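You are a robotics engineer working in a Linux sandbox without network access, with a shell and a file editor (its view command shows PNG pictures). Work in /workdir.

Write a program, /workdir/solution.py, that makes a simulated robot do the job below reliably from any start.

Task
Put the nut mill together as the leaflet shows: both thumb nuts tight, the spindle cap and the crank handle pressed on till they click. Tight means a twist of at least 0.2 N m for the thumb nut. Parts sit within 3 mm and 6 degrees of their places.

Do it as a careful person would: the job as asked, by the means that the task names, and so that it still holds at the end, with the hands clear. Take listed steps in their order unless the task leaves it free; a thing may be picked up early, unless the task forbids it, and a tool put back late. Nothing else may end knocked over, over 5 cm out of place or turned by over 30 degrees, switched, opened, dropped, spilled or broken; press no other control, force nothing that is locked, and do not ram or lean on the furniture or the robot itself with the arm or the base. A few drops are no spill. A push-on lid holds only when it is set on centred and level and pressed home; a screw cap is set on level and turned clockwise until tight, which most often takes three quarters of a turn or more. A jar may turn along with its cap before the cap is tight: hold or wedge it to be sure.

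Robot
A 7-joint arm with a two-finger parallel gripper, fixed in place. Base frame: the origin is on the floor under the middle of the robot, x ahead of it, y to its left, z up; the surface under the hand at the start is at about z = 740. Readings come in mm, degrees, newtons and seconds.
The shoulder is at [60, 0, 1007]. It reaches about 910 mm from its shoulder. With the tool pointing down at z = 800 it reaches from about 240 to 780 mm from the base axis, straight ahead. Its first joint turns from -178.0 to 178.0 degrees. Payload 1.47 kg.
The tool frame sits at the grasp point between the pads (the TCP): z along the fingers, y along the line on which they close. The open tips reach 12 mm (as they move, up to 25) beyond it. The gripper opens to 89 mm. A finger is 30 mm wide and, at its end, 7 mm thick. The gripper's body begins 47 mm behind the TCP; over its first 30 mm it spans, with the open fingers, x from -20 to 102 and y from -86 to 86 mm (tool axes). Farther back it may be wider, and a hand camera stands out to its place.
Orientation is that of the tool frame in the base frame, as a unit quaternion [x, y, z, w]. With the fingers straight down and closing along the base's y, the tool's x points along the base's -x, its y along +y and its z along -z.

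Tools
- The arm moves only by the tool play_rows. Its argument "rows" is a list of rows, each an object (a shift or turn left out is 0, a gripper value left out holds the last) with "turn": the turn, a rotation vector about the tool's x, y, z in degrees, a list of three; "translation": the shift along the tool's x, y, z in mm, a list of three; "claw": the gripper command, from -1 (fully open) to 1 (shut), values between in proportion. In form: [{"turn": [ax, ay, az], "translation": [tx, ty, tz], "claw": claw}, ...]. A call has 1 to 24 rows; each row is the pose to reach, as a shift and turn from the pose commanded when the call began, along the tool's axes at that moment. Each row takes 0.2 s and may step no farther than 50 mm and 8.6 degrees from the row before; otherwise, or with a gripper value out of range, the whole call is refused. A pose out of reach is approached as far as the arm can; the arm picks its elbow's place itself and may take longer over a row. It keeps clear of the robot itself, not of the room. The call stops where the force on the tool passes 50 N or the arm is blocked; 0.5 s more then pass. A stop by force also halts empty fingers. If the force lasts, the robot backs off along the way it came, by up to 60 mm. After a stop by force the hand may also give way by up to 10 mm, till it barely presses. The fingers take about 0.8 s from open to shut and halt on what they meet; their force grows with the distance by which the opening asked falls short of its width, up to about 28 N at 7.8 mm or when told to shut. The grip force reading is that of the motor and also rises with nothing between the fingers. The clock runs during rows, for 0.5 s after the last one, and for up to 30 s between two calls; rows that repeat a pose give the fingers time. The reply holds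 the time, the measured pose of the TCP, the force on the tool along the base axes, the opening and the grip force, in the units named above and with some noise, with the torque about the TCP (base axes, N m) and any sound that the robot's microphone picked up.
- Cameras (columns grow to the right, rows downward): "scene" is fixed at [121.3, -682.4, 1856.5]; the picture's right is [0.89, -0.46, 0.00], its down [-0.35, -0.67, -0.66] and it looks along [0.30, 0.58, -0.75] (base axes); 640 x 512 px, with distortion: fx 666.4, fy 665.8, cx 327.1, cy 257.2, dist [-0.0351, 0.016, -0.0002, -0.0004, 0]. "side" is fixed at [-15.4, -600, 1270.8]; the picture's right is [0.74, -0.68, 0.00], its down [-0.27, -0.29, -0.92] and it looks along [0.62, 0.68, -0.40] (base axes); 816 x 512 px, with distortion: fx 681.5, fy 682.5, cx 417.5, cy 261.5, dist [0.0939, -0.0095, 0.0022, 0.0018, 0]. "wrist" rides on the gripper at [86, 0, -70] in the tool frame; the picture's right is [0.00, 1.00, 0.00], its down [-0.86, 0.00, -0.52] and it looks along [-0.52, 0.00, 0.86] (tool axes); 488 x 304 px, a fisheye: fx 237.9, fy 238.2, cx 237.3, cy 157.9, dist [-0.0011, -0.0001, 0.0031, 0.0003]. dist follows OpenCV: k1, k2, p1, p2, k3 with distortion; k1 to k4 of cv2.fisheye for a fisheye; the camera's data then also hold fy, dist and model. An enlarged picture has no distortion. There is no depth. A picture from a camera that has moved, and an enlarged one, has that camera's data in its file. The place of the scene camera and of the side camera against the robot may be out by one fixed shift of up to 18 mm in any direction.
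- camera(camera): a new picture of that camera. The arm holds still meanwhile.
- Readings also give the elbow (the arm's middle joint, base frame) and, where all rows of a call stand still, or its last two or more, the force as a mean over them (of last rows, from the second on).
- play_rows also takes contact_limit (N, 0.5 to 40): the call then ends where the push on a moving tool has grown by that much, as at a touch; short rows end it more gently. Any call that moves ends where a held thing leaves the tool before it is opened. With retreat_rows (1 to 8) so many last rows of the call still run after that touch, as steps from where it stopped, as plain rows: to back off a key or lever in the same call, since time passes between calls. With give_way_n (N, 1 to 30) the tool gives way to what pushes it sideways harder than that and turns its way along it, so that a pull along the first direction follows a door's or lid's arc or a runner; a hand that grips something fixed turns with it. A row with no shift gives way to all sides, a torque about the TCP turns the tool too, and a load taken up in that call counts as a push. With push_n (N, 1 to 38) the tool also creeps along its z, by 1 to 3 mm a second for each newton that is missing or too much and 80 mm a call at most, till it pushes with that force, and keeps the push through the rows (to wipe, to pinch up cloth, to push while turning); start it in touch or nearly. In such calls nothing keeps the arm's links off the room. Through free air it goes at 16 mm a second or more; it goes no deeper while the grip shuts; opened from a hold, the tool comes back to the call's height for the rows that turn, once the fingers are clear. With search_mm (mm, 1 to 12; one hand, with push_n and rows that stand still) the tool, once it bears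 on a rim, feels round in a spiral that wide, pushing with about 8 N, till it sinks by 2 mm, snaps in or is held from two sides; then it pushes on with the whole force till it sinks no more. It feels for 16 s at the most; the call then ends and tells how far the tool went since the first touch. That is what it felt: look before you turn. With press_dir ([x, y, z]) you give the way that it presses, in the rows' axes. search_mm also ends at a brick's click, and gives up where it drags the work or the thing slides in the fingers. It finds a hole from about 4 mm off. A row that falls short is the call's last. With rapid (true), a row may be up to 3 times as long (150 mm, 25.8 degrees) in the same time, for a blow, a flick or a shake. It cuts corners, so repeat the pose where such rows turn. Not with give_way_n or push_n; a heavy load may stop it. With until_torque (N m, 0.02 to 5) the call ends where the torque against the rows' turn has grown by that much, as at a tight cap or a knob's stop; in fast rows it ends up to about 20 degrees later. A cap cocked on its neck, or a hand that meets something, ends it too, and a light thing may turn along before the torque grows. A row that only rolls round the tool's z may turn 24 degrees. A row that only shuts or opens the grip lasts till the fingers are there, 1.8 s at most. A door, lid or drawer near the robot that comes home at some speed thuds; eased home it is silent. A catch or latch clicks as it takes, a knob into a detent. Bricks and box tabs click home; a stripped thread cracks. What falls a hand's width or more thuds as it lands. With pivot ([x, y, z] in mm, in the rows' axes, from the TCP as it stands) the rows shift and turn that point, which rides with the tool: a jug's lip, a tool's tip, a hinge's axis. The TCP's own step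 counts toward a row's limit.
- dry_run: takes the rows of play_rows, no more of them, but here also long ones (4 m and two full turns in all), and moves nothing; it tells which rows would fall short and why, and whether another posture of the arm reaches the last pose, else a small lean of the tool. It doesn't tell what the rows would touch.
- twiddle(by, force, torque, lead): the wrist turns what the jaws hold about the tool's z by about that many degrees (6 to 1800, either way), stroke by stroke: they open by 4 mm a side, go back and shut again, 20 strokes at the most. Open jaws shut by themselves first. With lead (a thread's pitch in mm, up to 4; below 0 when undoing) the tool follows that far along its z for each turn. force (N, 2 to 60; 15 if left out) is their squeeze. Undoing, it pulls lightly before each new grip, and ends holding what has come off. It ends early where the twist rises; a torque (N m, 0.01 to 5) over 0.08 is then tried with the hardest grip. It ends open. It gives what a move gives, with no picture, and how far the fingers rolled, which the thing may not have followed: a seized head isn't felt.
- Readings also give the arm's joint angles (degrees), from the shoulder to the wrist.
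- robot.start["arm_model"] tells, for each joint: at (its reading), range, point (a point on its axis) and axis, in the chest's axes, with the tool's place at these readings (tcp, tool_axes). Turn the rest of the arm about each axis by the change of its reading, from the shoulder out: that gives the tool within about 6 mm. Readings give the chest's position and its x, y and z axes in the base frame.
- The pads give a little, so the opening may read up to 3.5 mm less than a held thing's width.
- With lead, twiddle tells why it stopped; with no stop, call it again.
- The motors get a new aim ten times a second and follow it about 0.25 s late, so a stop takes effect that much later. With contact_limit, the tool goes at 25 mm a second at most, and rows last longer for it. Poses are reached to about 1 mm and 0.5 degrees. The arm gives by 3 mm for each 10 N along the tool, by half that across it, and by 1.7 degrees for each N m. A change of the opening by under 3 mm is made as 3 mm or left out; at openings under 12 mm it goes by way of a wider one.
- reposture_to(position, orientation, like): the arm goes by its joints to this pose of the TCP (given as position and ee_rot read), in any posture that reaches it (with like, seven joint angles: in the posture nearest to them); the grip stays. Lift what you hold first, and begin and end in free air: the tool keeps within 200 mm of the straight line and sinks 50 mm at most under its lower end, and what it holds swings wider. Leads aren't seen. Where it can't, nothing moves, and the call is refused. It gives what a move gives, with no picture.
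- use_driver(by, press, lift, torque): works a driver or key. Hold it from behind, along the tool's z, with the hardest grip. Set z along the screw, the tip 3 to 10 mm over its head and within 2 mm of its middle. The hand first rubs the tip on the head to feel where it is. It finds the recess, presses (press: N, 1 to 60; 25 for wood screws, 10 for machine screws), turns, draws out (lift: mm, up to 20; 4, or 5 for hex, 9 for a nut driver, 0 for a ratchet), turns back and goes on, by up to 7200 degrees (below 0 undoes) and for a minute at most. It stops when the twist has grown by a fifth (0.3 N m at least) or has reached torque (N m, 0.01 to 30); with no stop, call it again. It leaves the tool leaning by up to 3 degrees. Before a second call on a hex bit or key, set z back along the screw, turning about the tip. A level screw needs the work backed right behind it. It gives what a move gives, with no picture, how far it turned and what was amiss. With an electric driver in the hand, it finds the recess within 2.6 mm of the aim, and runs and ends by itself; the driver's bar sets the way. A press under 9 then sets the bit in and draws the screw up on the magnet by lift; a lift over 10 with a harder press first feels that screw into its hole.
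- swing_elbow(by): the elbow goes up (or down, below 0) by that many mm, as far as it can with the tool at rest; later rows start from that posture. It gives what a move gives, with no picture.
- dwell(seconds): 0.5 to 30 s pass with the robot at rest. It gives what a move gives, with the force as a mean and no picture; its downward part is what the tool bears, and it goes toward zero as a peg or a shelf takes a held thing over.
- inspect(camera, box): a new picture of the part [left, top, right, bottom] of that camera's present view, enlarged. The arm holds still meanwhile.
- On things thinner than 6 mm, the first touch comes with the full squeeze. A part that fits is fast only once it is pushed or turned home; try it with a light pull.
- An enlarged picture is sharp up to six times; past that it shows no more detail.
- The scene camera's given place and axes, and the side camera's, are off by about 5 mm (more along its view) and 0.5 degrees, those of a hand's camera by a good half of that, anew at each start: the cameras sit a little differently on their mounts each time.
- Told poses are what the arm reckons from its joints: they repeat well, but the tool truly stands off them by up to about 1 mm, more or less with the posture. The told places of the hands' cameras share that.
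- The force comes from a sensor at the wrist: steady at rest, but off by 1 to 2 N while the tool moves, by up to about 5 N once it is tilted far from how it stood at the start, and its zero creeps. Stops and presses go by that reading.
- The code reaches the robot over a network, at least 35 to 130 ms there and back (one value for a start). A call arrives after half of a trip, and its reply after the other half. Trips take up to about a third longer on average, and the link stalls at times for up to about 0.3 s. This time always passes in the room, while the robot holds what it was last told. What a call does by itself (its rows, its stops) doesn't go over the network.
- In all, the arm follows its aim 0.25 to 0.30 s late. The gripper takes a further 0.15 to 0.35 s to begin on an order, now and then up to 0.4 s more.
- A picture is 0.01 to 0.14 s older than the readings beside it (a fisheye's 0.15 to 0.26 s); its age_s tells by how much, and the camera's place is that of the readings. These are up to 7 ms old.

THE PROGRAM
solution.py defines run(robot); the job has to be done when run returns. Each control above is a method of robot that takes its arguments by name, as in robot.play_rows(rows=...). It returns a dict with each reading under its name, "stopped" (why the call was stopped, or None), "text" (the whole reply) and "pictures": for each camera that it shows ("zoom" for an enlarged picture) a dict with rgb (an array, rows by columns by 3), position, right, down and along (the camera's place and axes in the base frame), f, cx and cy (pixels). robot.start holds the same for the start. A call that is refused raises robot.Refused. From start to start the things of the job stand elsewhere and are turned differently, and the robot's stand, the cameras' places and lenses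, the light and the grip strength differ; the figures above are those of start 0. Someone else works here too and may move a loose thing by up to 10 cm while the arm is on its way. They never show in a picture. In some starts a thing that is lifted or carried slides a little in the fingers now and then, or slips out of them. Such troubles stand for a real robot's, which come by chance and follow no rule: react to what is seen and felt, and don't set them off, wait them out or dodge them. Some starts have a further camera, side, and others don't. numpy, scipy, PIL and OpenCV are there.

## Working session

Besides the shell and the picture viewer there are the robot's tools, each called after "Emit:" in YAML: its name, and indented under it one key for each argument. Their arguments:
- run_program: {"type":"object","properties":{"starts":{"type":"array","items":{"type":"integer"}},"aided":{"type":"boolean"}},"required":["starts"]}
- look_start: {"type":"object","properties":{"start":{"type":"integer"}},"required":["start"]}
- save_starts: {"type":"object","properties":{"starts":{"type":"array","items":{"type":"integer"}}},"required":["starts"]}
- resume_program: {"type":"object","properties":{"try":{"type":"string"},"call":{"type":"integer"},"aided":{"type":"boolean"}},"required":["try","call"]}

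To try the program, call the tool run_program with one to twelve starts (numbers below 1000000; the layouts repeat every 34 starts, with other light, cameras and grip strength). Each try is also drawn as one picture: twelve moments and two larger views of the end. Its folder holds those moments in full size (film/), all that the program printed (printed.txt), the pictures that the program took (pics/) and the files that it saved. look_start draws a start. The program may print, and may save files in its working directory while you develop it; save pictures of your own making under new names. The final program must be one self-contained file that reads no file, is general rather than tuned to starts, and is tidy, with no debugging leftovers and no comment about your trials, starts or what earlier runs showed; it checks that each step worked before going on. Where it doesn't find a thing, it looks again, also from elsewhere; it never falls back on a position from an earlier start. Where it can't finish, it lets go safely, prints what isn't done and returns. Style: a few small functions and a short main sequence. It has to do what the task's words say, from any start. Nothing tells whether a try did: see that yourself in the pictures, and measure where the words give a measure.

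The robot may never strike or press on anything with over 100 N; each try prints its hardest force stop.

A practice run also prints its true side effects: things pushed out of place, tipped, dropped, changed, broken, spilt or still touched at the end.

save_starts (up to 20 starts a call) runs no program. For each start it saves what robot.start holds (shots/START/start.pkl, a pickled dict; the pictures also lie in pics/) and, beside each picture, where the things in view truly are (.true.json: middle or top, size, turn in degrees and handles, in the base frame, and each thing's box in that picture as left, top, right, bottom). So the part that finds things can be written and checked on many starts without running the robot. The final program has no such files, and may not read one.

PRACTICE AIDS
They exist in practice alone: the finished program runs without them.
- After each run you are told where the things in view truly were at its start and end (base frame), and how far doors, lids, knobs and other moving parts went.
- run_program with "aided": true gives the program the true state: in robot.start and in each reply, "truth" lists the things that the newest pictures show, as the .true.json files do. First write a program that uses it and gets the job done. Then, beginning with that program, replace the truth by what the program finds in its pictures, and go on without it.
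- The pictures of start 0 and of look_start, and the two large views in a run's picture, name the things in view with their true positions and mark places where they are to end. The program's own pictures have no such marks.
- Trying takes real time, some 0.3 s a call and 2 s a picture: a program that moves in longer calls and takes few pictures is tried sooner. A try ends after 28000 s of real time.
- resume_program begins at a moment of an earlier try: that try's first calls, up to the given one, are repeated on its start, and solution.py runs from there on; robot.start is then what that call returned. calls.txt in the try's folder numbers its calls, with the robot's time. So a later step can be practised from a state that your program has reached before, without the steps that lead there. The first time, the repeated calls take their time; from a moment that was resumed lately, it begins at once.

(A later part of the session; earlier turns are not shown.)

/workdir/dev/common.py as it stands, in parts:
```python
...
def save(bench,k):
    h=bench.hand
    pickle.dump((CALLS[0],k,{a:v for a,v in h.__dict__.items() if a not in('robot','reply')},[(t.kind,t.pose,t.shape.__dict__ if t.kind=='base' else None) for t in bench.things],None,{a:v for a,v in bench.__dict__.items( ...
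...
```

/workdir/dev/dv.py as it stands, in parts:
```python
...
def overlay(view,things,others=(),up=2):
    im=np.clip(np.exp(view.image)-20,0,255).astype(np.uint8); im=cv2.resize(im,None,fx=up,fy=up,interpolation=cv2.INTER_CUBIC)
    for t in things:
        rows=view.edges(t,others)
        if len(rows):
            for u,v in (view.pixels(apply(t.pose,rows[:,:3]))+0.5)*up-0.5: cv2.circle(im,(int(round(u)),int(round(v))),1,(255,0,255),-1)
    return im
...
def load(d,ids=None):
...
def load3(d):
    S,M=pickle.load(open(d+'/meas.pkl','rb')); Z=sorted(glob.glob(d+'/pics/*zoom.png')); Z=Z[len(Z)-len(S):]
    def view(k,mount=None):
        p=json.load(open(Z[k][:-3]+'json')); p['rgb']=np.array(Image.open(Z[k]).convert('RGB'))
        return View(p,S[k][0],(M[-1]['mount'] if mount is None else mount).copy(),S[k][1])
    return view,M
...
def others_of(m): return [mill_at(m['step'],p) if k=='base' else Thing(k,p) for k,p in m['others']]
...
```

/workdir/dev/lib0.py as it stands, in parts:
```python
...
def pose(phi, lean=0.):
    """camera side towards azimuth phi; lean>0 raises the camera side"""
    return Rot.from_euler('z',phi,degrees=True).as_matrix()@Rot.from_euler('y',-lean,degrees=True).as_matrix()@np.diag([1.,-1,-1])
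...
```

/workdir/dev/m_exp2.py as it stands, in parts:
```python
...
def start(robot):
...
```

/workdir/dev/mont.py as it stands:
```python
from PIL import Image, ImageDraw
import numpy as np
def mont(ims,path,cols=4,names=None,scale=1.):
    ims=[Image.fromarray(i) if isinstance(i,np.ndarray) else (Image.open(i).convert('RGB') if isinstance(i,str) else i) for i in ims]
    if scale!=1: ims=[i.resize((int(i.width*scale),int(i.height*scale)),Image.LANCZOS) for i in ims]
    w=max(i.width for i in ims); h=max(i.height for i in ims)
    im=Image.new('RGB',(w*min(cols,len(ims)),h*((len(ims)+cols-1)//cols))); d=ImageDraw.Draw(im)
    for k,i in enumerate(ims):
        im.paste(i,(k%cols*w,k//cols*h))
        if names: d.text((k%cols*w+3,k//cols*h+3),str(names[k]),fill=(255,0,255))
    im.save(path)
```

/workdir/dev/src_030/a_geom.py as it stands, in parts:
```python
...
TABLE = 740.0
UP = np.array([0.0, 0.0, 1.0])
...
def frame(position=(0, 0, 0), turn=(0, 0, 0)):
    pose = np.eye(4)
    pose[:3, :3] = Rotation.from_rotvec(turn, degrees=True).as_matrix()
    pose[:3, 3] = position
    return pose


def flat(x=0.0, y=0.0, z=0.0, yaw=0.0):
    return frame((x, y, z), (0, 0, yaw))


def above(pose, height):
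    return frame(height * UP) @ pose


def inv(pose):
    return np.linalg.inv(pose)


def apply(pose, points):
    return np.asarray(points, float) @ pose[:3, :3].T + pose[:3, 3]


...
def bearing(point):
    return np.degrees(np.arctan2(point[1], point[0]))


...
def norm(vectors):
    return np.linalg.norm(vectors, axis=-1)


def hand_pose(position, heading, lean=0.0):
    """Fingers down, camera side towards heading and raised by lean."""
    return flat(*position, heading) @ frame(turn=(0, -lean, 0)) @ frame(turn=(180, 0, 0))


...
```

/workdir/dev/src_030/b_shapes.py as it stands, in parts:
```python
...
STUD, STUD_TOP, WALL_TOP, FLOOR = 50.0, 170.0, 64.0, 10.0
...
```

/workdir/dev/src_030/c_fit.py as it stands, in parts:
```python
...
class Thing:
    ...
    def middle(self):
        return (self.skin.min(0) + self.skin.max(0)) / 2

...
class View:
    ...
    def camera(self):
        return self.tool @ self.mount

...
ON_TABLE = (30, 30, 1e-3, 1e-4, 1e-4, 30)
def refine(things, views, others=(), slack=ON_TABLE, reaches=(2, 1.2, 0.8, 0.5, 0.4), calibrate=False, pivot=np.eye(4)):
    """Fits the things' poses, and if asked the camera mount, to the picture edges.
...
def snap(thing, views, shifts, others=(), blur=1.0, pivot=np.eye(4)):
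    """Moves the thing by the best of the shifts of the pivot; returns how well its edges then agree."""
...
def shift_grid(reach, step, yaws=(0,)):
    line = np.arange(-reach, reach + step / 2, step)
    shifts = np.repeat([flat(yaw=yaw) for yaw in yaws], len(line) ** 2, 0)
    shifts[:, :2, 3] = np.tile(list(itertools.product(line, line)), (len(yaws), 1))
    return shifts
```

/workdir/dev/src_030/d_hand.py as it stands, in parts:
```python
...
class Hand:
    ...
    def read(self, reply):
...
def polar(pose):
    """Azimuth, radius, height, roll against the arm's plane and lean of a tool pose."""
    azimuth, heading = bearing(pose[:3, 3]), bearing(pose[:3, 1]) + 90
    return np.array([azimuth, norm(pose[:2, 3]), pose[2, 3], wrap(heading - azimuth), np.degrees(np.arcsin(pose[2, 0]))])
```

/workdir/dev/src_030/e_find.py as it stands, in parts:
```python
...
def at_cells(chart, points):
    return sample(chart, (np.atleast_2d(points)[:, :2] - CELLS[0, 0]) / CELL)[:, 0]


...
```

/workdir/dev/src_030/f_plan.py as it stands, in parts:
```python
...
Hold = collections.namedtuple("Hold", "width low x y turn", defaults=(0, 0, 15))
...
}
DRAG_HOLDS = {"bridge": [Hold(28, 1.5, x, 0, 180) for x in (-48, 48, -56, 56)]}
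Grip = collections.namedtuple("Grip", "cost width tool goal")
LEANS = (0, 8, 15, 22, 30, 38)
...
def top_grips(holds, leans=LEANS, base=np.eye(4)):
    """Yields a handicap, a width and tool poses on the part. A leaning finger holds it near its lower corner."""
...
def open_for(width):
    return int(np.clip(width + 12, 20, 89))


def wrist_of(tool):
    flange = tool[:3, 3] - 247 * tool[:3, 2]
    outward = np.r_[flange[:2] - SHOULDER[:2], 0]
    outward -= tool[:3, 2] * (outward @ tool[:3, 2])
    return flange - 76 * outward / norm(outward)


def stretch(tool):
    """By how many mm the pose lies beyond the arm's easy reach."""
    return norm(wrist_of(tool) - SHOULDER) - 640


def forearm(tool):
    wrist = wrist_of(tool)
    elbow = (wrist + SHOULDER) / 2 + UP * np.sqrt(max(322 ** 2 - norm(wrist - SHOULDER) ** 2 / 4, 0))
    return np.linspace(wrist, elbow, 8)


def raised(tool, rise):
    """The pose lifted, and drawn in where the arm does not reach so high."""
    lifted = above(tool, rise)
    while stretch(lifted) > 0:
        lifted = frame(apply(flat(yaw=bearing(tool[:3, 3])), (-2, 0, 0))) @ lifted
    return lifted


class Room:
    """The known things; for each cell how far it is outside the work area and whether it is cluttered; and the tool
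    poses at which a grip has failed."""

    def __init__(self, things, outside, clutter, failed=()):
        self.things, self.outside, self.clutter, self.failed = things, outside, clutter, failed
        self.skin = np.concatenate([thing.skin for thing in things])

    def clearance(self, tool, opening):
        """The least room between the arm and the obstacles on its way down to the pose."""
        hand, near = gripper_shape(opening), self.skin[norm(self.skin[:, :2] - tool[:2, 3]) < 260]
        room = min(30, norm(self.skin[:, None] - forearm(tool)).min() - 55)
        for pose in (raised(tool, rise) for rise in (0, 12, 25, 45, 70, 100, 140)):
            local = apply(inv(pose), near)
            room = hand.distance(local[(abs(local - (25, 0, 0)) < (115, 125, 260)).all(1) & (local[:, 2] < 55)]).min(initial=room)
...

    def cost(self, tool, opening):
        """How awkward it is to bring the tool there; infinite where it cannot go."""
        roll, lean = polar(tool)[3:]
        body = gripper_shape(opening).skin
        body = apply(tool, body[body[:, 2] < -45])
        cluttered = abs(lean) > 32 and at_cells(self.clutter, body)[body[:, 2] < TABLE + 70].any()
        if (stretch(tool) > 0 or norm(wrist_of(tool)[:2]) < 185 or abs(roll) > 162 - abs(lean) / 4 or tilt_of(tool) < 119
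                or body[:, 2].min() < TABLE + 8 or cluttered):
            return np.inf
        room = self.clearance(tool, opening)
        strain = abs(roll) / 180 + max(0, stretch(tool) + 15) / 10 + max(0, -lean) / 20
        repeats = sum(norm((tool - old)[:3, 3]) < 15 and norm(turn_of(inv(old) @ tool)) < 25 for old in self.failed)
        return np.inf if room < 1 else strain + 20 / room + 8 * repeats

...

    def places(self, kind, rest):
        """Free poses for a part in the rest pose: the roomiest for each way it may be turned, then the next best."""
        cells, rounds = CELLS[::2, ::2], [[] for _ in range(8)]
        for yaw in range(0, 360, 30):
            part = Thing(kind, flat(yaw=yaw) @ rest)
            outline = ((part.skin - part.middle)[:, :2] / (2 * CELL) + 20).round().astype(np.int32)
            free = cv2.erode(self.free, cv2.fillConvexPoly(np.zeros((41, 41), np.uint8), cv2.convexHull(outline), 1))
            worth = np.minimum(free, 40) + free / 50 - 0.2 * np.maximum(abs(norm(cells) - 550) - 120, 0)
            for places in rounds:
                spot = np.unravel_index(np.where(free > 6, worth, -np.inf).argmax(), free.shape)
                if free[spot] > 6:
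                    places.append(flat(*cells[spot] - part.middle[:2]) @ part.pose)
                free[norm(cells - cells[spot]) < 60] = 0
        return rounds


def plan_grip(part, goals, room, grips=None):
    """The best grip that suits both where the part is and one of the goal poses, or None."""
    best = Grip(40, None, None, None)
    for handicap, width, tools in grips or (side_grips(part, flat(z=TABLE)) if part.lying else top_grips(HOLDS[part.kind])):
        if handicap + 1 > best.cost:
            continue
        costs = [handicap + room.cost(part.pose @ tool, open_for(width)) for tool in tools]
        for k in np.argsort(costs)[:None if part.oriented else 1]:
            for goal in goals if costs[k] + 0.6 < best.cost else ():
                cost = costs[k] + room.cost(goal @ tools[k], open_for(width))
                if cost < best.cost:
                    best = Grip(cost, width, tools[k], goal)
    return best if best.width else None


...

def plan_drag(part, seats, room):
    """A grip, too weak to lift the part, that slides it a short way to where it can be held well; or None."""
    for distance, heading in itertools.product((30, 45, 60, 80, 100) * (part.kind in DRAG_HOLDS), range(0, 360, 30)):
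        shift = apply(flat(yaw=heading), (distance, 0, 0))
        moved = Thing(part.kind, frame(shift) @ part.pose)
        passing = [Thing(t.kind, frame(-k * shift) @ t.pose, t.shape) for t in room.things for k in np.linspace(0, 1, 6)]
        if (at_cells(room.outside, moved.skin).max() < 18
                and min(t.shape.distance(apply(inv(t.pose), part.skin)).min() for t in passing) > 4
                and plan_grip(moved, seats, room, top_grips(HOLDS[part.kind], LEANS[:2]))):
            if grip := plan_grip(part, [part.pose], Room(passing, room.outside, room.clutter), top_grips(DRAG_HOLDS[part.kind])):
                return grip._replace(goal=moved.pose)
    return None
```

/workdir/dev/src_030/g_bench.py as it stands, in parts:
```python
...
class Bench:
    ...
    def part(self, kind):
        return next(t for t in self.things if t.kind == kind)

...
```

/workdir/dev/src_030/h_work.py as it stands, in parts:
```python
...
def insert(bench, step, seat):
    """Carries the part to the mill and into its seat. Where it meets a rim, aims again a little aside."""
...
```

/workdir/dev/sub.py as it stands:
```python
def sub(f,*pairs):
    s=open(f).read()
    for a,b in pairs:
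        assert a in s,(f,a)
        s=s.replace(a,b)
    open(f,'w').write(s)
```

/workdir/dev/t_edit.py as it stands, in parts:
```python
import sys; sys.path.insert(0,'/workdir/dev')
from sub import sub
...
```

```bash
cd /workdir; cat runs/030_start31/log.txt | cut -c1-250; tail -8 runs/030_start31/calls.txt | cut -c1-300; echo; awk '/=== step 0 /,/=== step 1 /' runs/030_start28/log.txt | cut -c1-170; grep -h 'SEAT cup' runs/030*/log.txt; grep -h foreseen runs/030*/log.txt | tr '\n' ' '; for d in runs/030*; do echo -n "$(awk '/=== step 1 /,/=== step 2 /' $d/log.txt | grep -c lowered)/$(awk '/=== step 8 /,/=== step 9 /' $d/log.txt | grep -c lowered) "; done
```

```text
[50] find base | 0.61 0.00 [706.  90.] up | 0.41 0.00 [698.  98.] up | 0.37 0.00 [712.  84.] up | 0.36 0.00 [712.  96.] up
[55]       > ['out of reach, approached as far as the arm can: row 12 (row 12: the arm is stretched; short by 11.0 mm and 4.0 degrees)'] [ 0.3 -0.1 -0.2] 88.90
[55] FAILED the arm does not get there
48 40.9 s play_rows
49 41.1 s inspect
50 41.2 s inspect
51 56.8 s play_rows
52 57.9 s reposture_to
53 62.6 s play_rows
54 62.8 s inspect
55 65.9 s play_rows

[60] === step 0 t 68.70
[60] plan cup 2.72 [ 33.63 577.46 801.49  72.99  -0.  ] [ 19.23 546.18 813.49  65.25  -0.  ]
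[62]    see cup 0.76 0.59 d [-0.03 -0.18  0.  ] turn [0.   0.   0.02] 
[62]    see cup 0.76 0.59 d [-0.03 -0.18  0.  ] turn [0.   0.   0.02] 
[64]    see cup 0.68 0.62 d [-0.37  0.98 -0.  ] turn [ 0.    0.   -0.22] 
[67]       feel False left [ 0.24  0.3  -0.29] f [-0.13  0.52  0.14] 20.00
[68]    see cup 0.73 0.75 d [ 0.28 -0.88  0.  ] turn [ 0.   -0.    0.09] 
[69]    grasped 4.80 [-0.11  0.57  0.13]
[72]    see cup 0.06 0.49 d [-0.26 -0.2   1.3 ] turn [-0.01 -0.08 -0.27] 
[72]    see cup 0.41 0.61 d [-0.08 -0.24 13.02] turn [-0.15  0.04 -0.14] 
[73]    see base 0.70 0.89 d [-0.42  0.13 -0.  ] turn [-0.   -0.   -0.19] 
[73]    see base 0.70 0.89 d [-0.43  0.14 -0.  ] turn [-0.   -0.   -0.17] 
[75]    see base 0.69 0.83 d [ 0.23  0.02 -0.  ] turn [-0. -0. -0.] 
[75]    see base 0.69 0.83 d [ 0.23  0.02 -0.  ] turn [-0. -0. -0.] 
[76]    see cup 0.33 0.50 d [-0.31  0.12  0.09] turn [-0.17 -0.17 -0.21] 
[76]    see cup 0.40 0.53 d [-0.29 -0.61  3.24] turn [ 0.02 -0.06 -0.32] 
[79]       feel False left [0.24 0.18 0.13] f [-0.05  0.64 -0.77] 5.30
[81]       feel False left [-0.36  0.08  0.23] f [ 0.22  0.32 -0.93] 5.30
[83]       feel False left [-0.06  0.68  0.23] f [-0.18  0.5  -0.19] 5.30
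[83]    lowered to -1.29
[86]       feel True left [-2.33 -0.12  0.23] f [-0.38  0.27 -0.69] 5.30
[89]    see cup 0.69 0.49 d [-0.43 -1.46 -0.42] turn [-0.04 -0.07  0.79] 
[89]    see cup 0.59 0.71 d [-0.02 -0.06 -2.54] turn [0.09 0.03 0.19] 
[89] SEAT cup 0.69 [ 0.43 -1.46  0.42] 0.80 
[90] === step 1 t 144.60
[89] SEAT cup 0.88 [-2.12 -1.93  0.1 ] 0.20 
[89] SEAT cup 0.86 [-2.05 -1.42  0.06] -0.20 
[89] SEAT cup 0.81 [ 2.03 -2.02 -0.12] -0.00 
[89] SEAT cup 0.86 [-1.53 -1.99 -0.21] -0.20 
[89] SEAT cup 0.69 [ 0.43 -1.46  0.42] 0.80 
[89] SEAT cup 0.86 [-2.09 -1.95 -0.31] -0.40 
[89] SEAT cup 0.84 [-2.09 -1.49 -0.23] -0.20 
[114] SEAT cup 0.83 [-2.02 -1.03 -0.22] 0.10 
[89] SEAT cup 0.81 [-2.04 -2.04 -0.41] -0.50 
[92] SEAT cup 0.83 [-1.51 -1.37  0.33] -0.30 
[110]    foreseen [-0.01 -0.25  0.  ] -0.03 [357]    foreseen [ 0.41 -0.33  0.  ] 0.17 [110]    foreseen [ 0.48 -0.79  0.  ] -0.19 [337]    foreseen [ 0.09 -0.05 -0.  ] -0.08 [110]    foreseen [-0.54 -0.35 -0.  ] -0.10 [336]    foreseen [-0.2  -0.38 -0.  ] -0.15 [110]    foreseen [ 0.44  0.54 -0.  ] -0.08 [306]    foreseen [-0.1   0.52  0.  ] -0.14 [130]    foreseen [-0.62 -0.35 -0.  ] 0.51 [326]    foreseen [ 0.06 -0.14  0.  ] 0.02 [110]    foreseen [-1.8   0.09  0.  ] -0.73 [306]    foreseen [-0.13  0.13 -0.  ] -0.12 [110]    foreseen [-0.68 -1.25  0.  ] 0.97 [306]    foreseen [-0.53 -0.09 -0.  ] 0.08 [135]    foreseen [ 0.33  0.95 -0.  ] 0.15 [363]    foreseen [ 0.26 -0.17  0.  ] -0.16 [110]    foreseen [-1.39 -1.07 -0.  ] 0.13 [306]    foreseen [-0.15  0.08 -0.  ] 0.08 [136]    foreseen [-0.06  0.05 -0.  ] 0.04 [332]    foreseen [0.32 0.24 0.  ] -0.20 1/1 1/1 1/1 1/1 1/1 1/1 1/1 0/0 1/1 1/1 1/1 0/0 
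```

View /workdir/runs/030_start31/film.png

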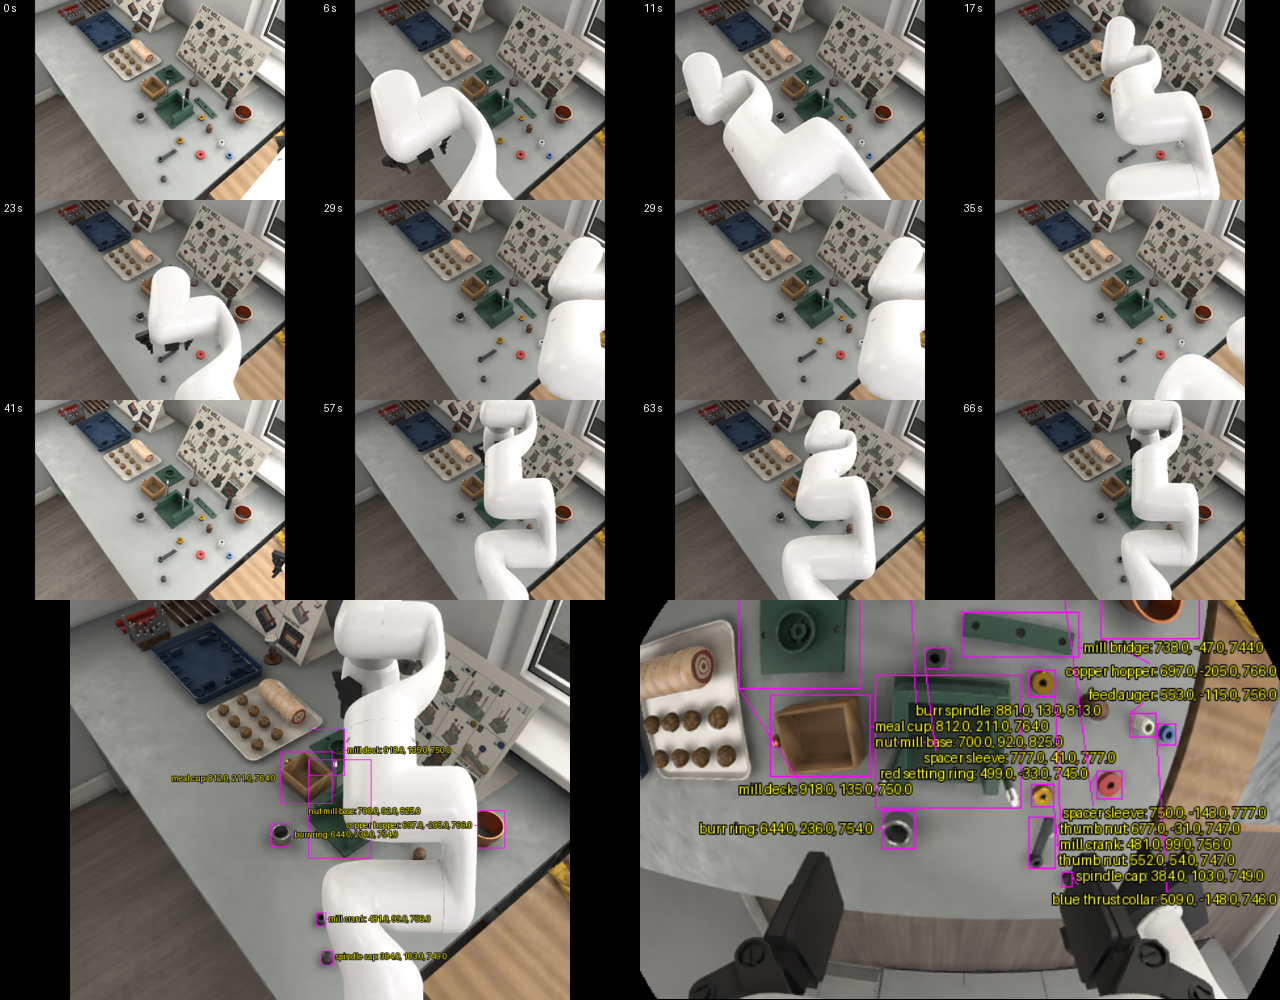

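```bash
cd /workdir; awk '/=== step 9 /,/=== step 11 /' runs/030_start26/log.txt | grep 'MISHAP\|find\|plan\|regrip\|===\|UNTW' | cut -c1-190 | head -40; awk '/=== step 15 /,0' runs/030_start26/log.txt | grep 'MISHAP\|plan\|>' | cut -c1-200 | head -6; python3 - <<'E'
import pickle,numpy as np
np.set_printoptions(precision=1,suppress=True)
s=pickle.load(open('shots/0/start.pkl','rb')); m=s['arm_model']
for k,v in m.items():
    if isinstance(v,list) and isinstance(v[0],dict):
        for j in v: print(j)
    else: print(k,v)
E
```

```text
[347] === step 9 t 585.50
[347] plan nut 5.38 [  8.02 681.27 767.35  66.98  -0.  ] [ -1.61 604.97 921.35   4.48  -0.  ]
[380] === step 10 t 794.00
[380] plan nut 4.94 [ -7.92 531.18 767.35 -22.08   0.  ] [ -1.   705.2  921.35   3.94  -0.  ]
[390] MISHAP the part has slipped out of the fingers False hand at [-131.54  -50.68  173.7 ] 
[405] find nut | 0.59 0.00 [567. -10.] 51 | 0.58 0.00 [567. -10.] 51 | 0.57 0.00 [567. -10.] -129 | 0.57 0.00 [567. -10.] -129
[409] find nut | 0.59 0.00 [567. -11.] -129 | 0.59 0.00 [567. -11.] -129 | 0.57 0.00 [567. -11.] 51 | 0.57 0.00 [566. -11.] 51
[409] MISHAP the nut cannot be gripped where it is False hand at [-137.96   75.71  284.9 ] 
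[429] find nut | 0.56 0.00 [567. -10.] -131 | 0.55 0.00 [567. -10.] -129 | 0.55 0.00 [567. -10.] -129 | 0.53 0.00 [567. -10.] 51
[433] find nut | 0.59 0.00 [567. -10.] -129 | 0.59 0.00 [567. -10.] -129 | 0.58 0.00 [567. -10.] -129 | 0.57 0.00 [567. -10.] 51
[433] MISHAP the nut cannot be gripped where it is False hand at [-136.88   75.36  285.1 ] 
[453] find nut | 0.54 0.00 [568. -11.] -129 | 0.53 0.00 [568. -11.] -129 | 0.51 0.00 [568. -11.] 51 | 0.50 0.00 [568. -10.] 51
[457] find nut | 0.58 0.00 [568. -11.] -129 | 0.58 0.00 [568. -10.] -129 | 0.57 0.00 [568. -11.] -131 | 0.56 0.00 [567. -11.] 51
[457] UNTWIST [-124.4, 16.3, 138.3, 122.5, -20.5, 61.2, 44.7]
[459] MISHAP the nut cannot be gripped where it is False hand at [  0.36   0.42 359.3 ] 
[479] find nut | 0.53 0.00 [567. -10.] -129 | 0.53 0.00 [567. -11.] -129 | 0.52 0.00 [567. -10.] 51 | 0.51 0.00 [567. -10.] 51
[483] find nut | 0.58 0.00 [567. -10.] -129 | 0.57 0.00 [567. -10.] -129 | 0.56 0.00 [567. -10.] -131 | 0.55 0.00 [566. -10.] 51
[483] MISHAP the nut cannot be gripped where it is False hand at [-137.13   76.27  284.8 ] 
[503] find nut | 0.53 0.00 [567. -10.] -129 | 0.53 0.00 [567. -10.] -129 | 0.51 0.00 [567. -10.] 51 | 0.51 0.00 [567. -10.] 51
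[507] find nut | 0.59 0.00 [567. -10.] -129 | 0.59 0.00 [567. -10.] -129 | 0.57 0.00 [566. -10.] 51 | 0.57 0.00 [566. -10.] 51
[507] UNTWIST [-59.1, -26.4, 59.1, 122.5, 20.7, 61.4, 13.1]
[509] MISHAP the nut cannot be gripped where it is False hand at [  0.44   0.12 360.2 ] 
[529] find nut | 0.52 0.00 [567. -10.] -129 | 0.51 0.00 [567. -10.] -129 | 0.49 0.00 [567. -10.] 51 | 0.49 0.00 [567. -10.] 51
[533] find nut | 0.60 0.00 [567. -10.] -129 | 0.59 0.00 [567. -11.] -129 | 0.58 0.00 [567. -10.] 51 | 0.58 0.00 [567. -11.] 51
[533] MISHAP the nut cannot be gripped where it is False hand at [-137.53   76.29  285.  ] 
[553] find nut | 0.53 0.00 [567. -10.] -129 | 0.53 0.00 [567. -10.] -129 | 0.52 0.00 [567. -10.] -129 | 0.52 0.00 [567. -10.] -129
[557] find nut | 0.56 0.00 [567. -10.] -129 | 0.56 0.00 [567. -10.] -129 | 0.56 0.00 [567. -10.] -129 | 0.56 0.00 [567. -10.] -129
[557] UNTWIST [-59.2, -26.4, 59.2, 122.4, 20.7, 61.4, 13.3]
[559] MISHAP the nut cannot be gripped where it is False hand at [  0.05   0.24 359.9 ] 
[579] find nut | 0.53 0.00 [567. -10.] -129 | 0.53 0.00 [567. -11.] -129 | 0.51 0.00 [567. -10.] 51 | 0.51 0.00 [567. -10.] 51
[583] find nut | 0.59 0.00 [567. -10.] -129 | 0.59 0.00 [567. -10.] -129 | 0.57 0.00 [567. -10.] -131 | 0.56 0.00 [566. -10.] 51
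[583] MISHAP the nut cannot be gripped where it is False hand at [-137.34   76.18  284.7 ] 
[603] find nut | 0.53 0.00 [567. -10.] -129 | 0.53 0.00 [567. -10.] -129 | 0.50 0.00 [567. -10.] 51 | 0.50 0.00 [567. -10.] 51
[607] find nut | 0.59 0.00 [567. -10.] -129 | 0.59 0.00 [567.  -9.] -129 | 0.57 0.00 [566. -10.] 51 | 0.57 0.00 [566.  -9.] 51
[607] UNTWIST [-59.5, -26.3, 59.5, 122.2, 20.4, 61.8, 13.2]
[609] regrip nut 29.17 [ -0.56 561.44 771.38 141.56 -35.  ] [-21.33 577.32 771.38 132.33 -35.  ]
[642] find nut | 0.49 0.00 [ 542. -217.] -158 | 0.49 0.00 [ 542. -217.] -158 | 0.48 0.00 [ 543. -217.] 20 | 0.48 0.00 [ 543. -217.] 20
[646] find nut | 0.52 0.00 [ 542. -217.] -158 | 0.52 0.00 [ 542. -217.] -158 | 0.52 0.00 [ 542. -217.] -158 | 0.50 0.00 [ 542. -218.] 20
[646] regrip nut 9.93 [ -22.99  572.58  770.69 -135.01  -35.  ] [-21.17 563.04 763.16  -8.83  55.  ]
[668] UNTWIST [-67.5, -13.7, 34.2, 129.0, -132.5, -10.3, 136.8]
[820] plan handle 3.96 [  9.52 618.14 777.35  95.48  -0.  ] [ -0.94 721.76 957.85   3.97  -3.6 ]
[834]       > ['out of reach, approached as far as the arm can: row 1 (row 1: the arm is stretched; short by 15.0 mm and 0.0 degrees)'] [ 0.5  0.7 -1.1] 27.20
[834] MISHAP the arm does not get there True hand at [ 56.13   0.68 284.6 ] 
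[867] plan handle 3.92 [  9.49 618.47 777.35  95.51   0.  ] [ -0.93 720.82 957.85   4.06  -3.6 ]
[881]       > ['out of reach, approached as far as the arm can: row 1 (row 1: the arm is stretched; short by 13.0 mm and 0.0 degrees)'] [ 0.3 -0.3 -1.2] 27.20
[881] MISHAP the arm does not get there True hand at [ 57.09   2.14 285.3 ] 
at [36.94, 1.32, 2.21, 104.39, -0.04, 74.22, -140.76]
range [[-175.0, 175.0], [-116.0, 118.0], [-175.0, 175.0], [-3.0, 181.0], [-175.0, 175.0], [-95.0, 178.0], [-175.0, 175.0]]
point [[60.0, 0.0, 0.0], [60.0, 0.0, 0.0], [65.4, 4.1, 292.9], [106.1, 37.2, 291.7], [378.0, 258.6, 273.6], [378.0, 258.6, 273.6], [437.1, 306.7, 176.7]]
axis [[0.0, 0.0, 1.0], [-0.601, 0.7992, 0.0], [0.0184, 0.0139, 0.9997], [-0.6314, 0.7755, 0.0009], [0.7464, 0.608, -0.2708], [-0.6315, 0.7754, 0.0002], [0.0009, 0.0009, -1.0]]
slides [False, False, False, False, False, False, False]
tcp [437.2, 306.9, 26.9]
tool_axes [[-1.0, 0.0013, -0.0009], [0.0013, 1.0, 0.0009], [0.0009, 0.0009, -1.0]]
```

```bash
cd /workdir; cat > dev/t_y.py <<'E'
from dv import *
ims=[]
for d in ('runs/030_start24','runs/030_start28'):
    view,M=load3(d); m=[m for m in M if m['kind']=='cup']
    for x in (m[-3],m[-2]):
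        v=view(x['shot']); ims.append(overlay(v,[Thing('cup',x['after'])]+([others_of(x)[0]] if x is m[-2] else []),others_of(x),up=2)[100:900,50:950])
mont(ims,'/tmp/a.png',2,scale=0.75)
E
python3 dev/t_y.py
```

```text
(no output)
```

View /tmp/a.png

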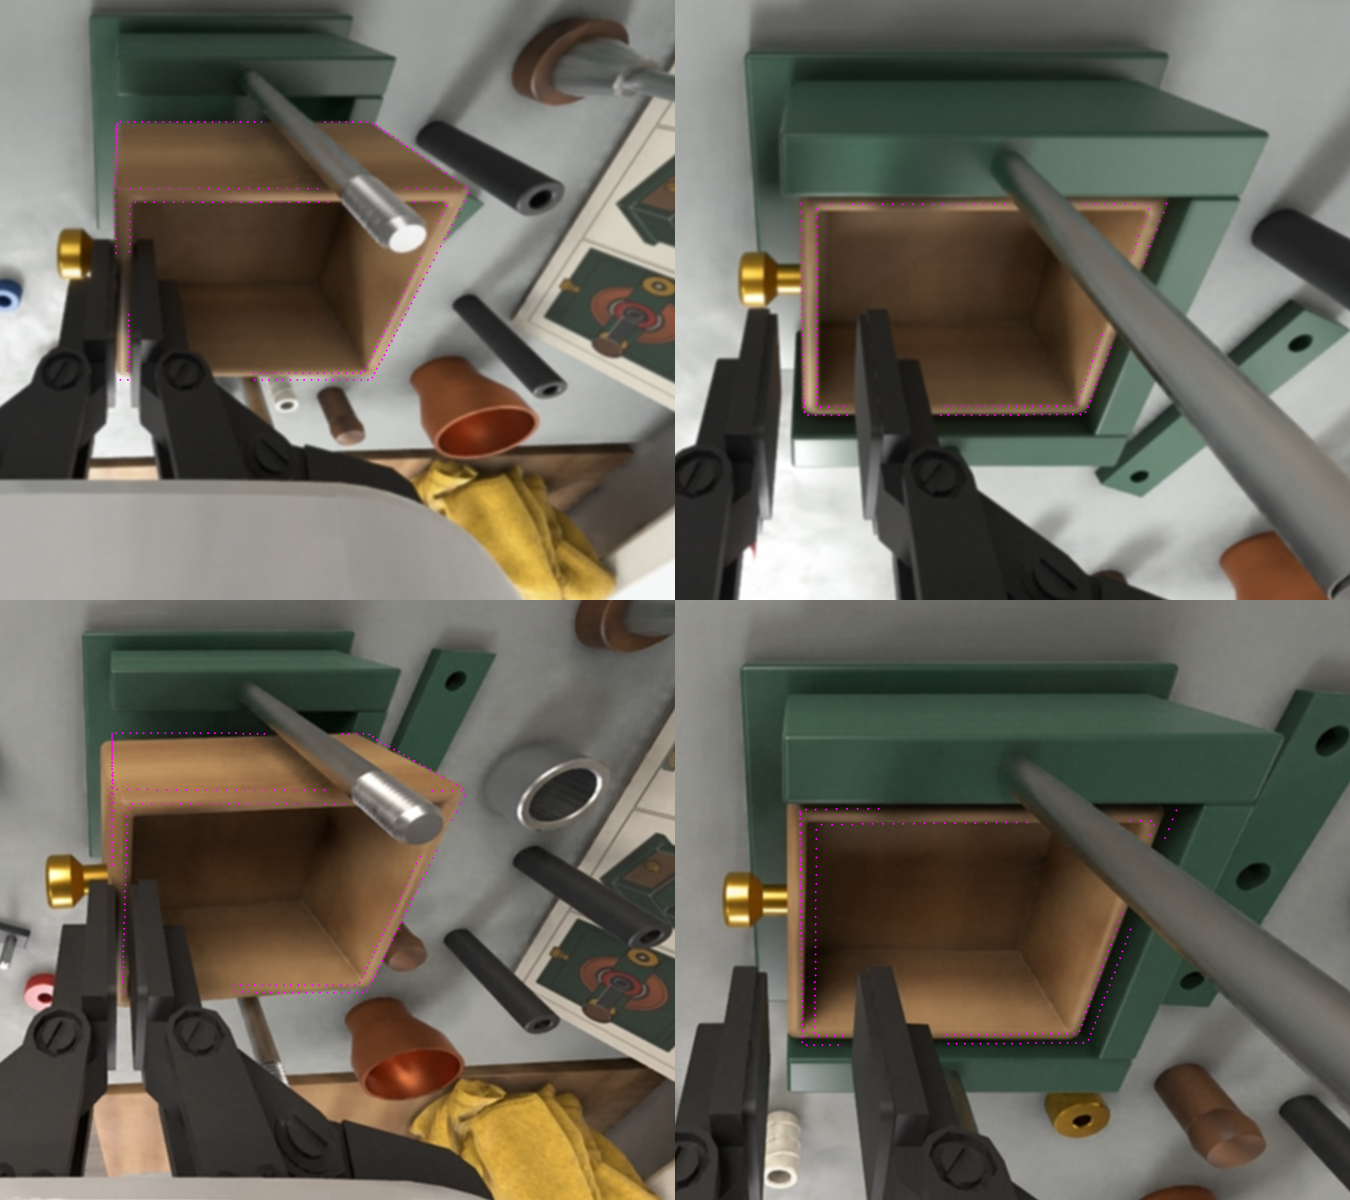

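```bash
cd /workdir; cat > dev/t_y.py <<'E'
from dv import *
for d in sorted(glob.glob('runs/030_start*'))+sorted(glob.glob('runs/029_start[12]*')):
    if not os.path.exists(d+'/state01.pkl') if (os:=__import__('os')) else 0: continue
    view,M=load3(d); x=[m for m in M if m['kind']=='cup'][-1]; v=view(x['shot']); b=others_of(x)[0]; old=b.pose.copy()
    c=Thing('cup',b.pose@flat(z=12)); snap(b,[v],shift_grid(3,.5),[c],0.7); refine([b],[v],[c]); 
    out=[]
    for sl in (ON_TABLE,(30,30,3,1e-4,1e-4,30)):
        c=Thing('cup',b.pose@flat(z=12)); s=snap(c,[v],shift_grid(6,.5),[b],0.7); refine([c],[v],[b],sl); out+=[(inv(b.pose)@c.pose)[:3,3],'%.2f'%snap(c,[v],np.eye(4)[None],[b],.7)]
    print(d[5:],'base moved',(inv(old)@b.pose)[:2,3],'cup',*out,'cam',apply(inv(b.pose),v.camera[:3,3]).round())
    if d.endswith('24'): Image.fromarray(overlay(v,[b,c],[b,c],up=3)[150:1200,200:1350]).save('/tmp/a.png')
E
python3 dev/t_y.py
```

```text
030_start24 base moved [0.49 0.39] cup [-2.76 -1.91 12.  ] 0.88 [-2.4  -1.63 11.55] 0.88 cam [-93. -45. 174.]
030_start25 base moved [0.61 0.7 ] cup [-2.71 -2.22 12.  ] 0.86 [-4.   -2.95 13.25] 0.83 cam [-89. -48. 173.]
030_start26 base moved [-2.27 -2.46] cup [ 2.56  6.11 12.  ] 0.00 [ 2.55  6.12 12.01] 0.00 cam [ 89. -41. 171.]
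030_start27 base moved [0.51 0.75] cup [-2.33 -2.86 12.  ] 0.87 [-2.83 -3.19 12.52] 0.86 cam [-96. -50. 171.]
030_start28 base moved [0.36 1.05] cup [-0.  -5.4 12. ] 0.75 [-0.48 -6.41 13.49] 0.83 cam [-85. -49. 182.]
030_start29 base moved [-0.    0.37] cup [-2.79 -2.4  12.  ] 0.85 [-3.   -2.59 12.29] 0.84 cam [-85. -51. 166.]
030_start30 base moved [-0.02  0.63] cup [-2.66 -2.35 12.  ] 0.86 [-2.93 -2.56 12.45] 0.84 cam [-83. -48. 166.]
030_start32 base moved [0.22 0.7 ] cup [-2.48 -1.99 12.  ] 0.83 [-2.79 -2.3  12.49] 0.80 cam [-88. -42. 170.]
030_start33 base moved [ 0.05 -0.1 ] cup [-2.68 -2.58 12.  ] 0.85 [-3.14 -3.06 12.75] 0.82 cam [-82. -50. 168.]
030_start52 base moved [0.27 0.41] cup [-1.66 -1.41 12.  ] 0.81 [-2.82 -2.59 13.36] 0.82 cam [-81. -42. 168.]
029_start17 base moved [-0.25  0.52] cup [ 2.92 -2.2  12.  ] 0.80 [ 3.89 -2.81 13.09] 0.76 cam [ 89. -46. 170.]
029_start18 base moved [0.24 0.65] cup [-2.44 -2.33 12.  ] 0.87 [-3.2  -2.85 12.9 ] 0.84 cam [-82. -47. 164.]
029_start19 base moved [0.24 0.6 ] cup [-2.98 -3.14 12.  ] 0.79 [-4.07 -3.29 13.02] 0.77 cam [-92. -43. 182.]
029_start20 base moved [-0.71  0.5 ] cup [ 2.69 -2.09 12.  ] 0.76 [ 2.99 -2.44 12.52] 0.73 cam [ 90. -44. 172.]
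029_start21 base moved [0.23 0.39] cup [-2.32 -1.46 12.  ] 0.75 [-3.08 -2.52 13.34] 0.75 cam [-85. -46. 172.]
029_start23 base moved [-0.07  0.61] cup [-0.39 -2.12 12.  ] 0.84 [-0.25 -2.46 12.59] 0.83 cam [ 83. -44. 171.]
```

View /tmp/a.png

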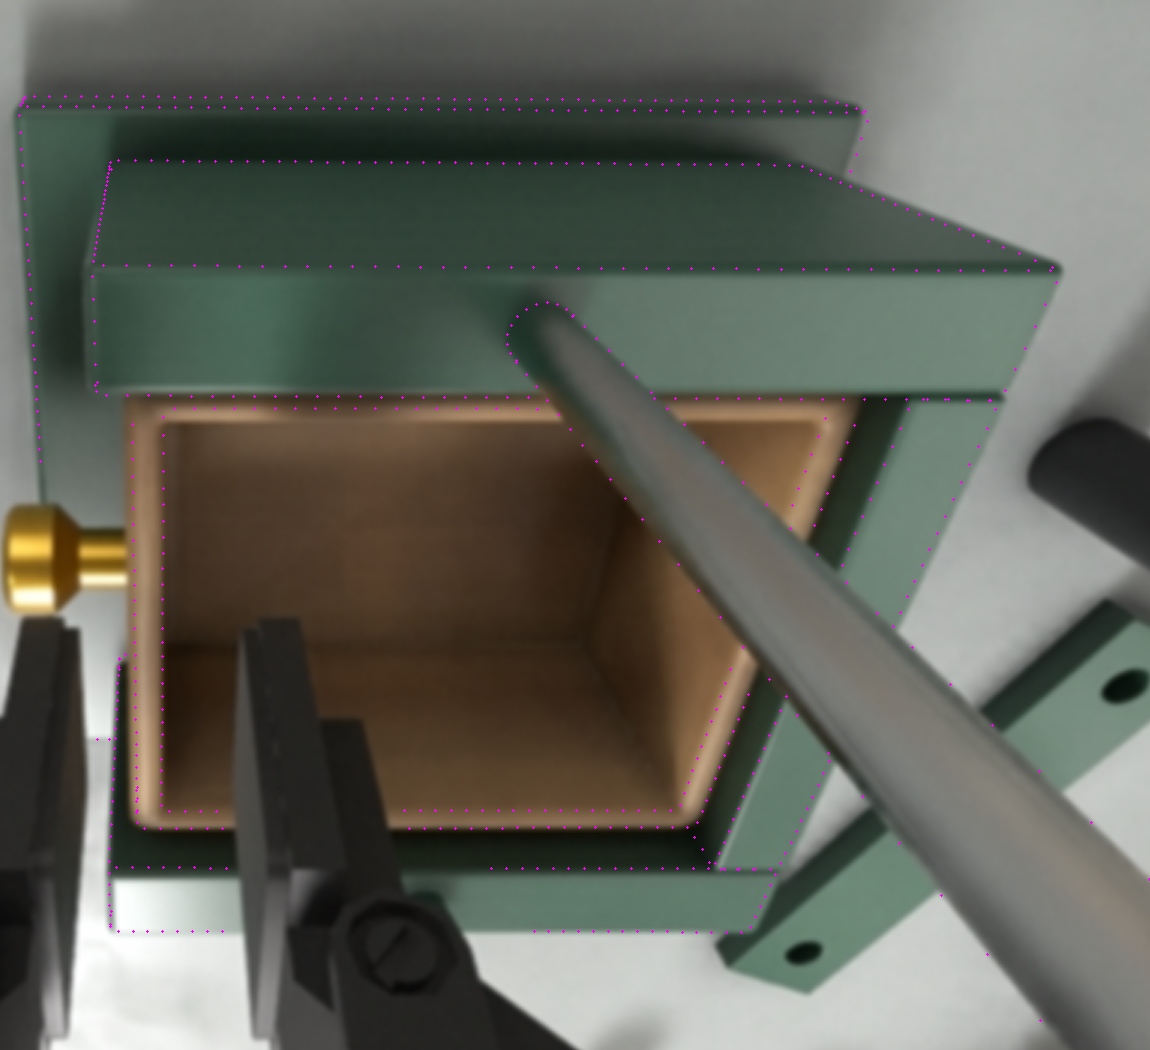

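```bash
cd /workdir; cat > /tmp/e.py <<'E'
import sys; sys.path.insert(0,'/workdir/dev')
from sub import sub
sub('src/f_plan.py',
('''DRAG_HOLDS = {"bridge": [Hold(28, 1.5, x, 0, 180) for x in (-48, 48, -56, 56)]}
''','''DRAG_HOLDS = {"bridge": [Hold(28, 1.5, x, 0, 180) for x in (-48, 48, -56, 56)], "base": [Hold(11, 40, 0, 52, 180)]}
'''),
('''def forearm(tool):
''','''def crowding(tool):
    """By how many mm the pose lies too near the arm's column."""
    return 185 - norm(wrist_of(tool)[:2])


def shortfall(mill):
    """By how many mm the upright hand misses the cup's front wall or a nut's place over a stud."""
    tools = [mill.pose @ hand_pose(place, 0) for place in ((0, -49, 74), (-STUD, 0, 240), (STUD, 0, 240))]
    return max(max(stretch(tool), crowding(tool)) for tool in tools)


def forearm(tool):
'''),
('''    """The pose lifted, and drawn in where the arm does not reach so high."""
    lifted = above(tool, rise)
    while stretch(lifted) > 0:
        lifted = frame(apply(flat(yaw=bearing(tool[:3, 3])), (-2, 0, 0))) @ lifted
    return lifted
''','''    """The pose lifted, and moved in or out to where the arm reaches it."""
    lifted = above(tool, rise)
    for excess, way in ((stretch, -2), (lambda pose: crowding(pose) - 10, 2)):
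        while excess(lifted) > 0:
            lifted = frame(apply(flat(yaw=bearing(tool[:3, 3])), (way, 0, 0))) @ lifted
    return lifted
'''),
('''    """The known things; for each cell how far it is outside the work area and whether it is cluttered; and the tool
    poses at which a grip has failed."""

    def __init__(self, things, outside, clutter, failed=()):
        self.things, self.outside, self.clutter, self.failed = things, outside, clutter, failed
''','''    """The known things; for each cell how far it is outside the work area and whether it is cluttered; the tool
    poses at which a grip has failed; and how high a part has to be lifted over its goal."""

    def __init__(self, things, outside, clutter, failed=(), headroom=0):
        self.things, self.outside, self.clutter, self.failed, self.headroom = things, outside, clutter, failed, headroom
'''),
('''    def cost(self, tool, opening):
        """How awkward it is to bring the tool there; infinite where it cannot go."""
        roll, lean = polar(tool)[3:]
''','''    def cost(self, tool, opening, headroom=0):
        """How awkward it is to bring the tool there; infinite where it cannot go."""
        (roll, lean), far = polar(tool)[3:], max(stretch(tool), stretch(above(tool, headroom)))
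'''),
('''        if (stretch(tool) > 0 or norm(wrist_of(tool)[:2]) < 185 or abs(roll)''','''        if (far > 0 or crowding(tool) > 0 or abs(roll)'''),
('max(0, stretch(tool) + 15) / 10','max(0, far + 15) / 10'),
('''                cost = costs[k] + room.cost(goal @ tools[k], open_for(width))
''','''                cost = costs[k] + room.cost(goal @ tools[k], open_for(width), room.headroom)
'''),
('''    def places(self, kind, rest):
''','''    def slides(self, part, distances):
        """Yields the part slid that far where its way is free, each time with the room that it passes through."""
        for distance, heading in itertools.product(distances, range(0, 360, 30)):
            shift = apply(flat(yaw=heading), (distance, 0, 0))
            passing = [[Thing(t.kind, frame(-k * shift) @ t.pose, t.shape) for t in self.things] for k in np.linspace(0, 1, 6)]
            gaps = [min(t.shape.distance(apply(inv(t.pose), part.skin)).min() for t in things) for things in passing]
            before, after = (at_cells(self.outside, part.skin + s).max() for s in (0, shift))
            if min(gaps[1:]) > min(gaps[0], 4) and after < max(before, 18):
                yield Thing(part.kind, frame(shift) @ part.pose), Room(sum(passing, []), self.outside, self.clutter, self.failed)

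    def places(self, kind, rest):
'''),
('''            worth = np.minimum(free, 40) + free / 50 - 0.2 * np.maximum(abs(norm(cells) - 550) - 120, 0)
''','''            worth = worth_of(free, cells)
'''),
('''class Room:
''','''def worth_of(free, places):
    """How easy it is to get at a part that has so much free room at these places."""
    return np.minimum(free, 40) + free / 50 - 0.2 * np.maximum(abs(norm(places) - 550) - 120, 0)


class Room:
'''))
s=open('src/f_plan.py').read()
a=s.index('def plan_drag')
s=s[:a]+'''def plan_drag(part, slides):
    """A grip, too weak to lift the part, for the first of the slides that has one; or None."""
    for moved, room in slides:
        if grip := plan_grip(part, [part.pose], Room(room.things + [part], room.outside, room.clutter), top_grips(DRAG_HOLDS[part.kind])):
            return grip._replace(goal=moved.pose)
    return None


def plan_rake(part, room):
    """Where the shut fingers can bear on the part and draw it to where it is easier to get at; or None."""
    spots = np.unique(part.middle + shift_grid(72, 6)[:, :3, 3] + 60 * UP, axis=0)
    for _ in range(80):
        spots[:, 2] -= np.clip(part.shape.distance(apply(inv(part.pose), spots)), 0, 4)
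    ring = np.array([(5, 0, -3), (-5, 0, -3), (0, 5, -3), (0, -5, -3)])
    solid = (part.shape.distance(apply(inv(part.pose), (spots[:, None] + ring).reshape(-1, 3))).reshape(-1, 4) < 1).all(1)
    spots = sorted(spots[solid & (spots[:, 2] > TABLE)], key=lambda spot: norm(spot - part.middle))
    slides = sorted(room.slides(part, (30, 50, 70)), key=lambda s: -worth_of(at_cells(room.free, s[0].middle), s[0].middle[:2])[0])
    return None


'''
open('src/f_plan.py','w').write(s)
E
python3 /tmp/e.py; grep -n 'plan_drag\|room(' src/*.py
```

```text
src/f_plan.py:235:def plan_drag(part, slides):
src/g_bench.py:91:    def room(self, part):
src/h_work.py:52:def make_room(bench, part, seats):
src/h_work.py:54:    hand, room = bench.hand, bench.room(part)
src/h_work.py:62:    elif grip := plan_drag(part, seats, room):
src/h_work.py:142:    if gap < 3 and not stopped and (grip := plan_move(nut, flat(z=TABLE), bench.room(nut), bool)):
src/h_work.py:212:        if grip := (step.kind == "spindle" or not part.lying) and plan_grip(part, seats, bench.room(part), grips):
src/h_work.py:214:        make_room(bench, part, seats)
```

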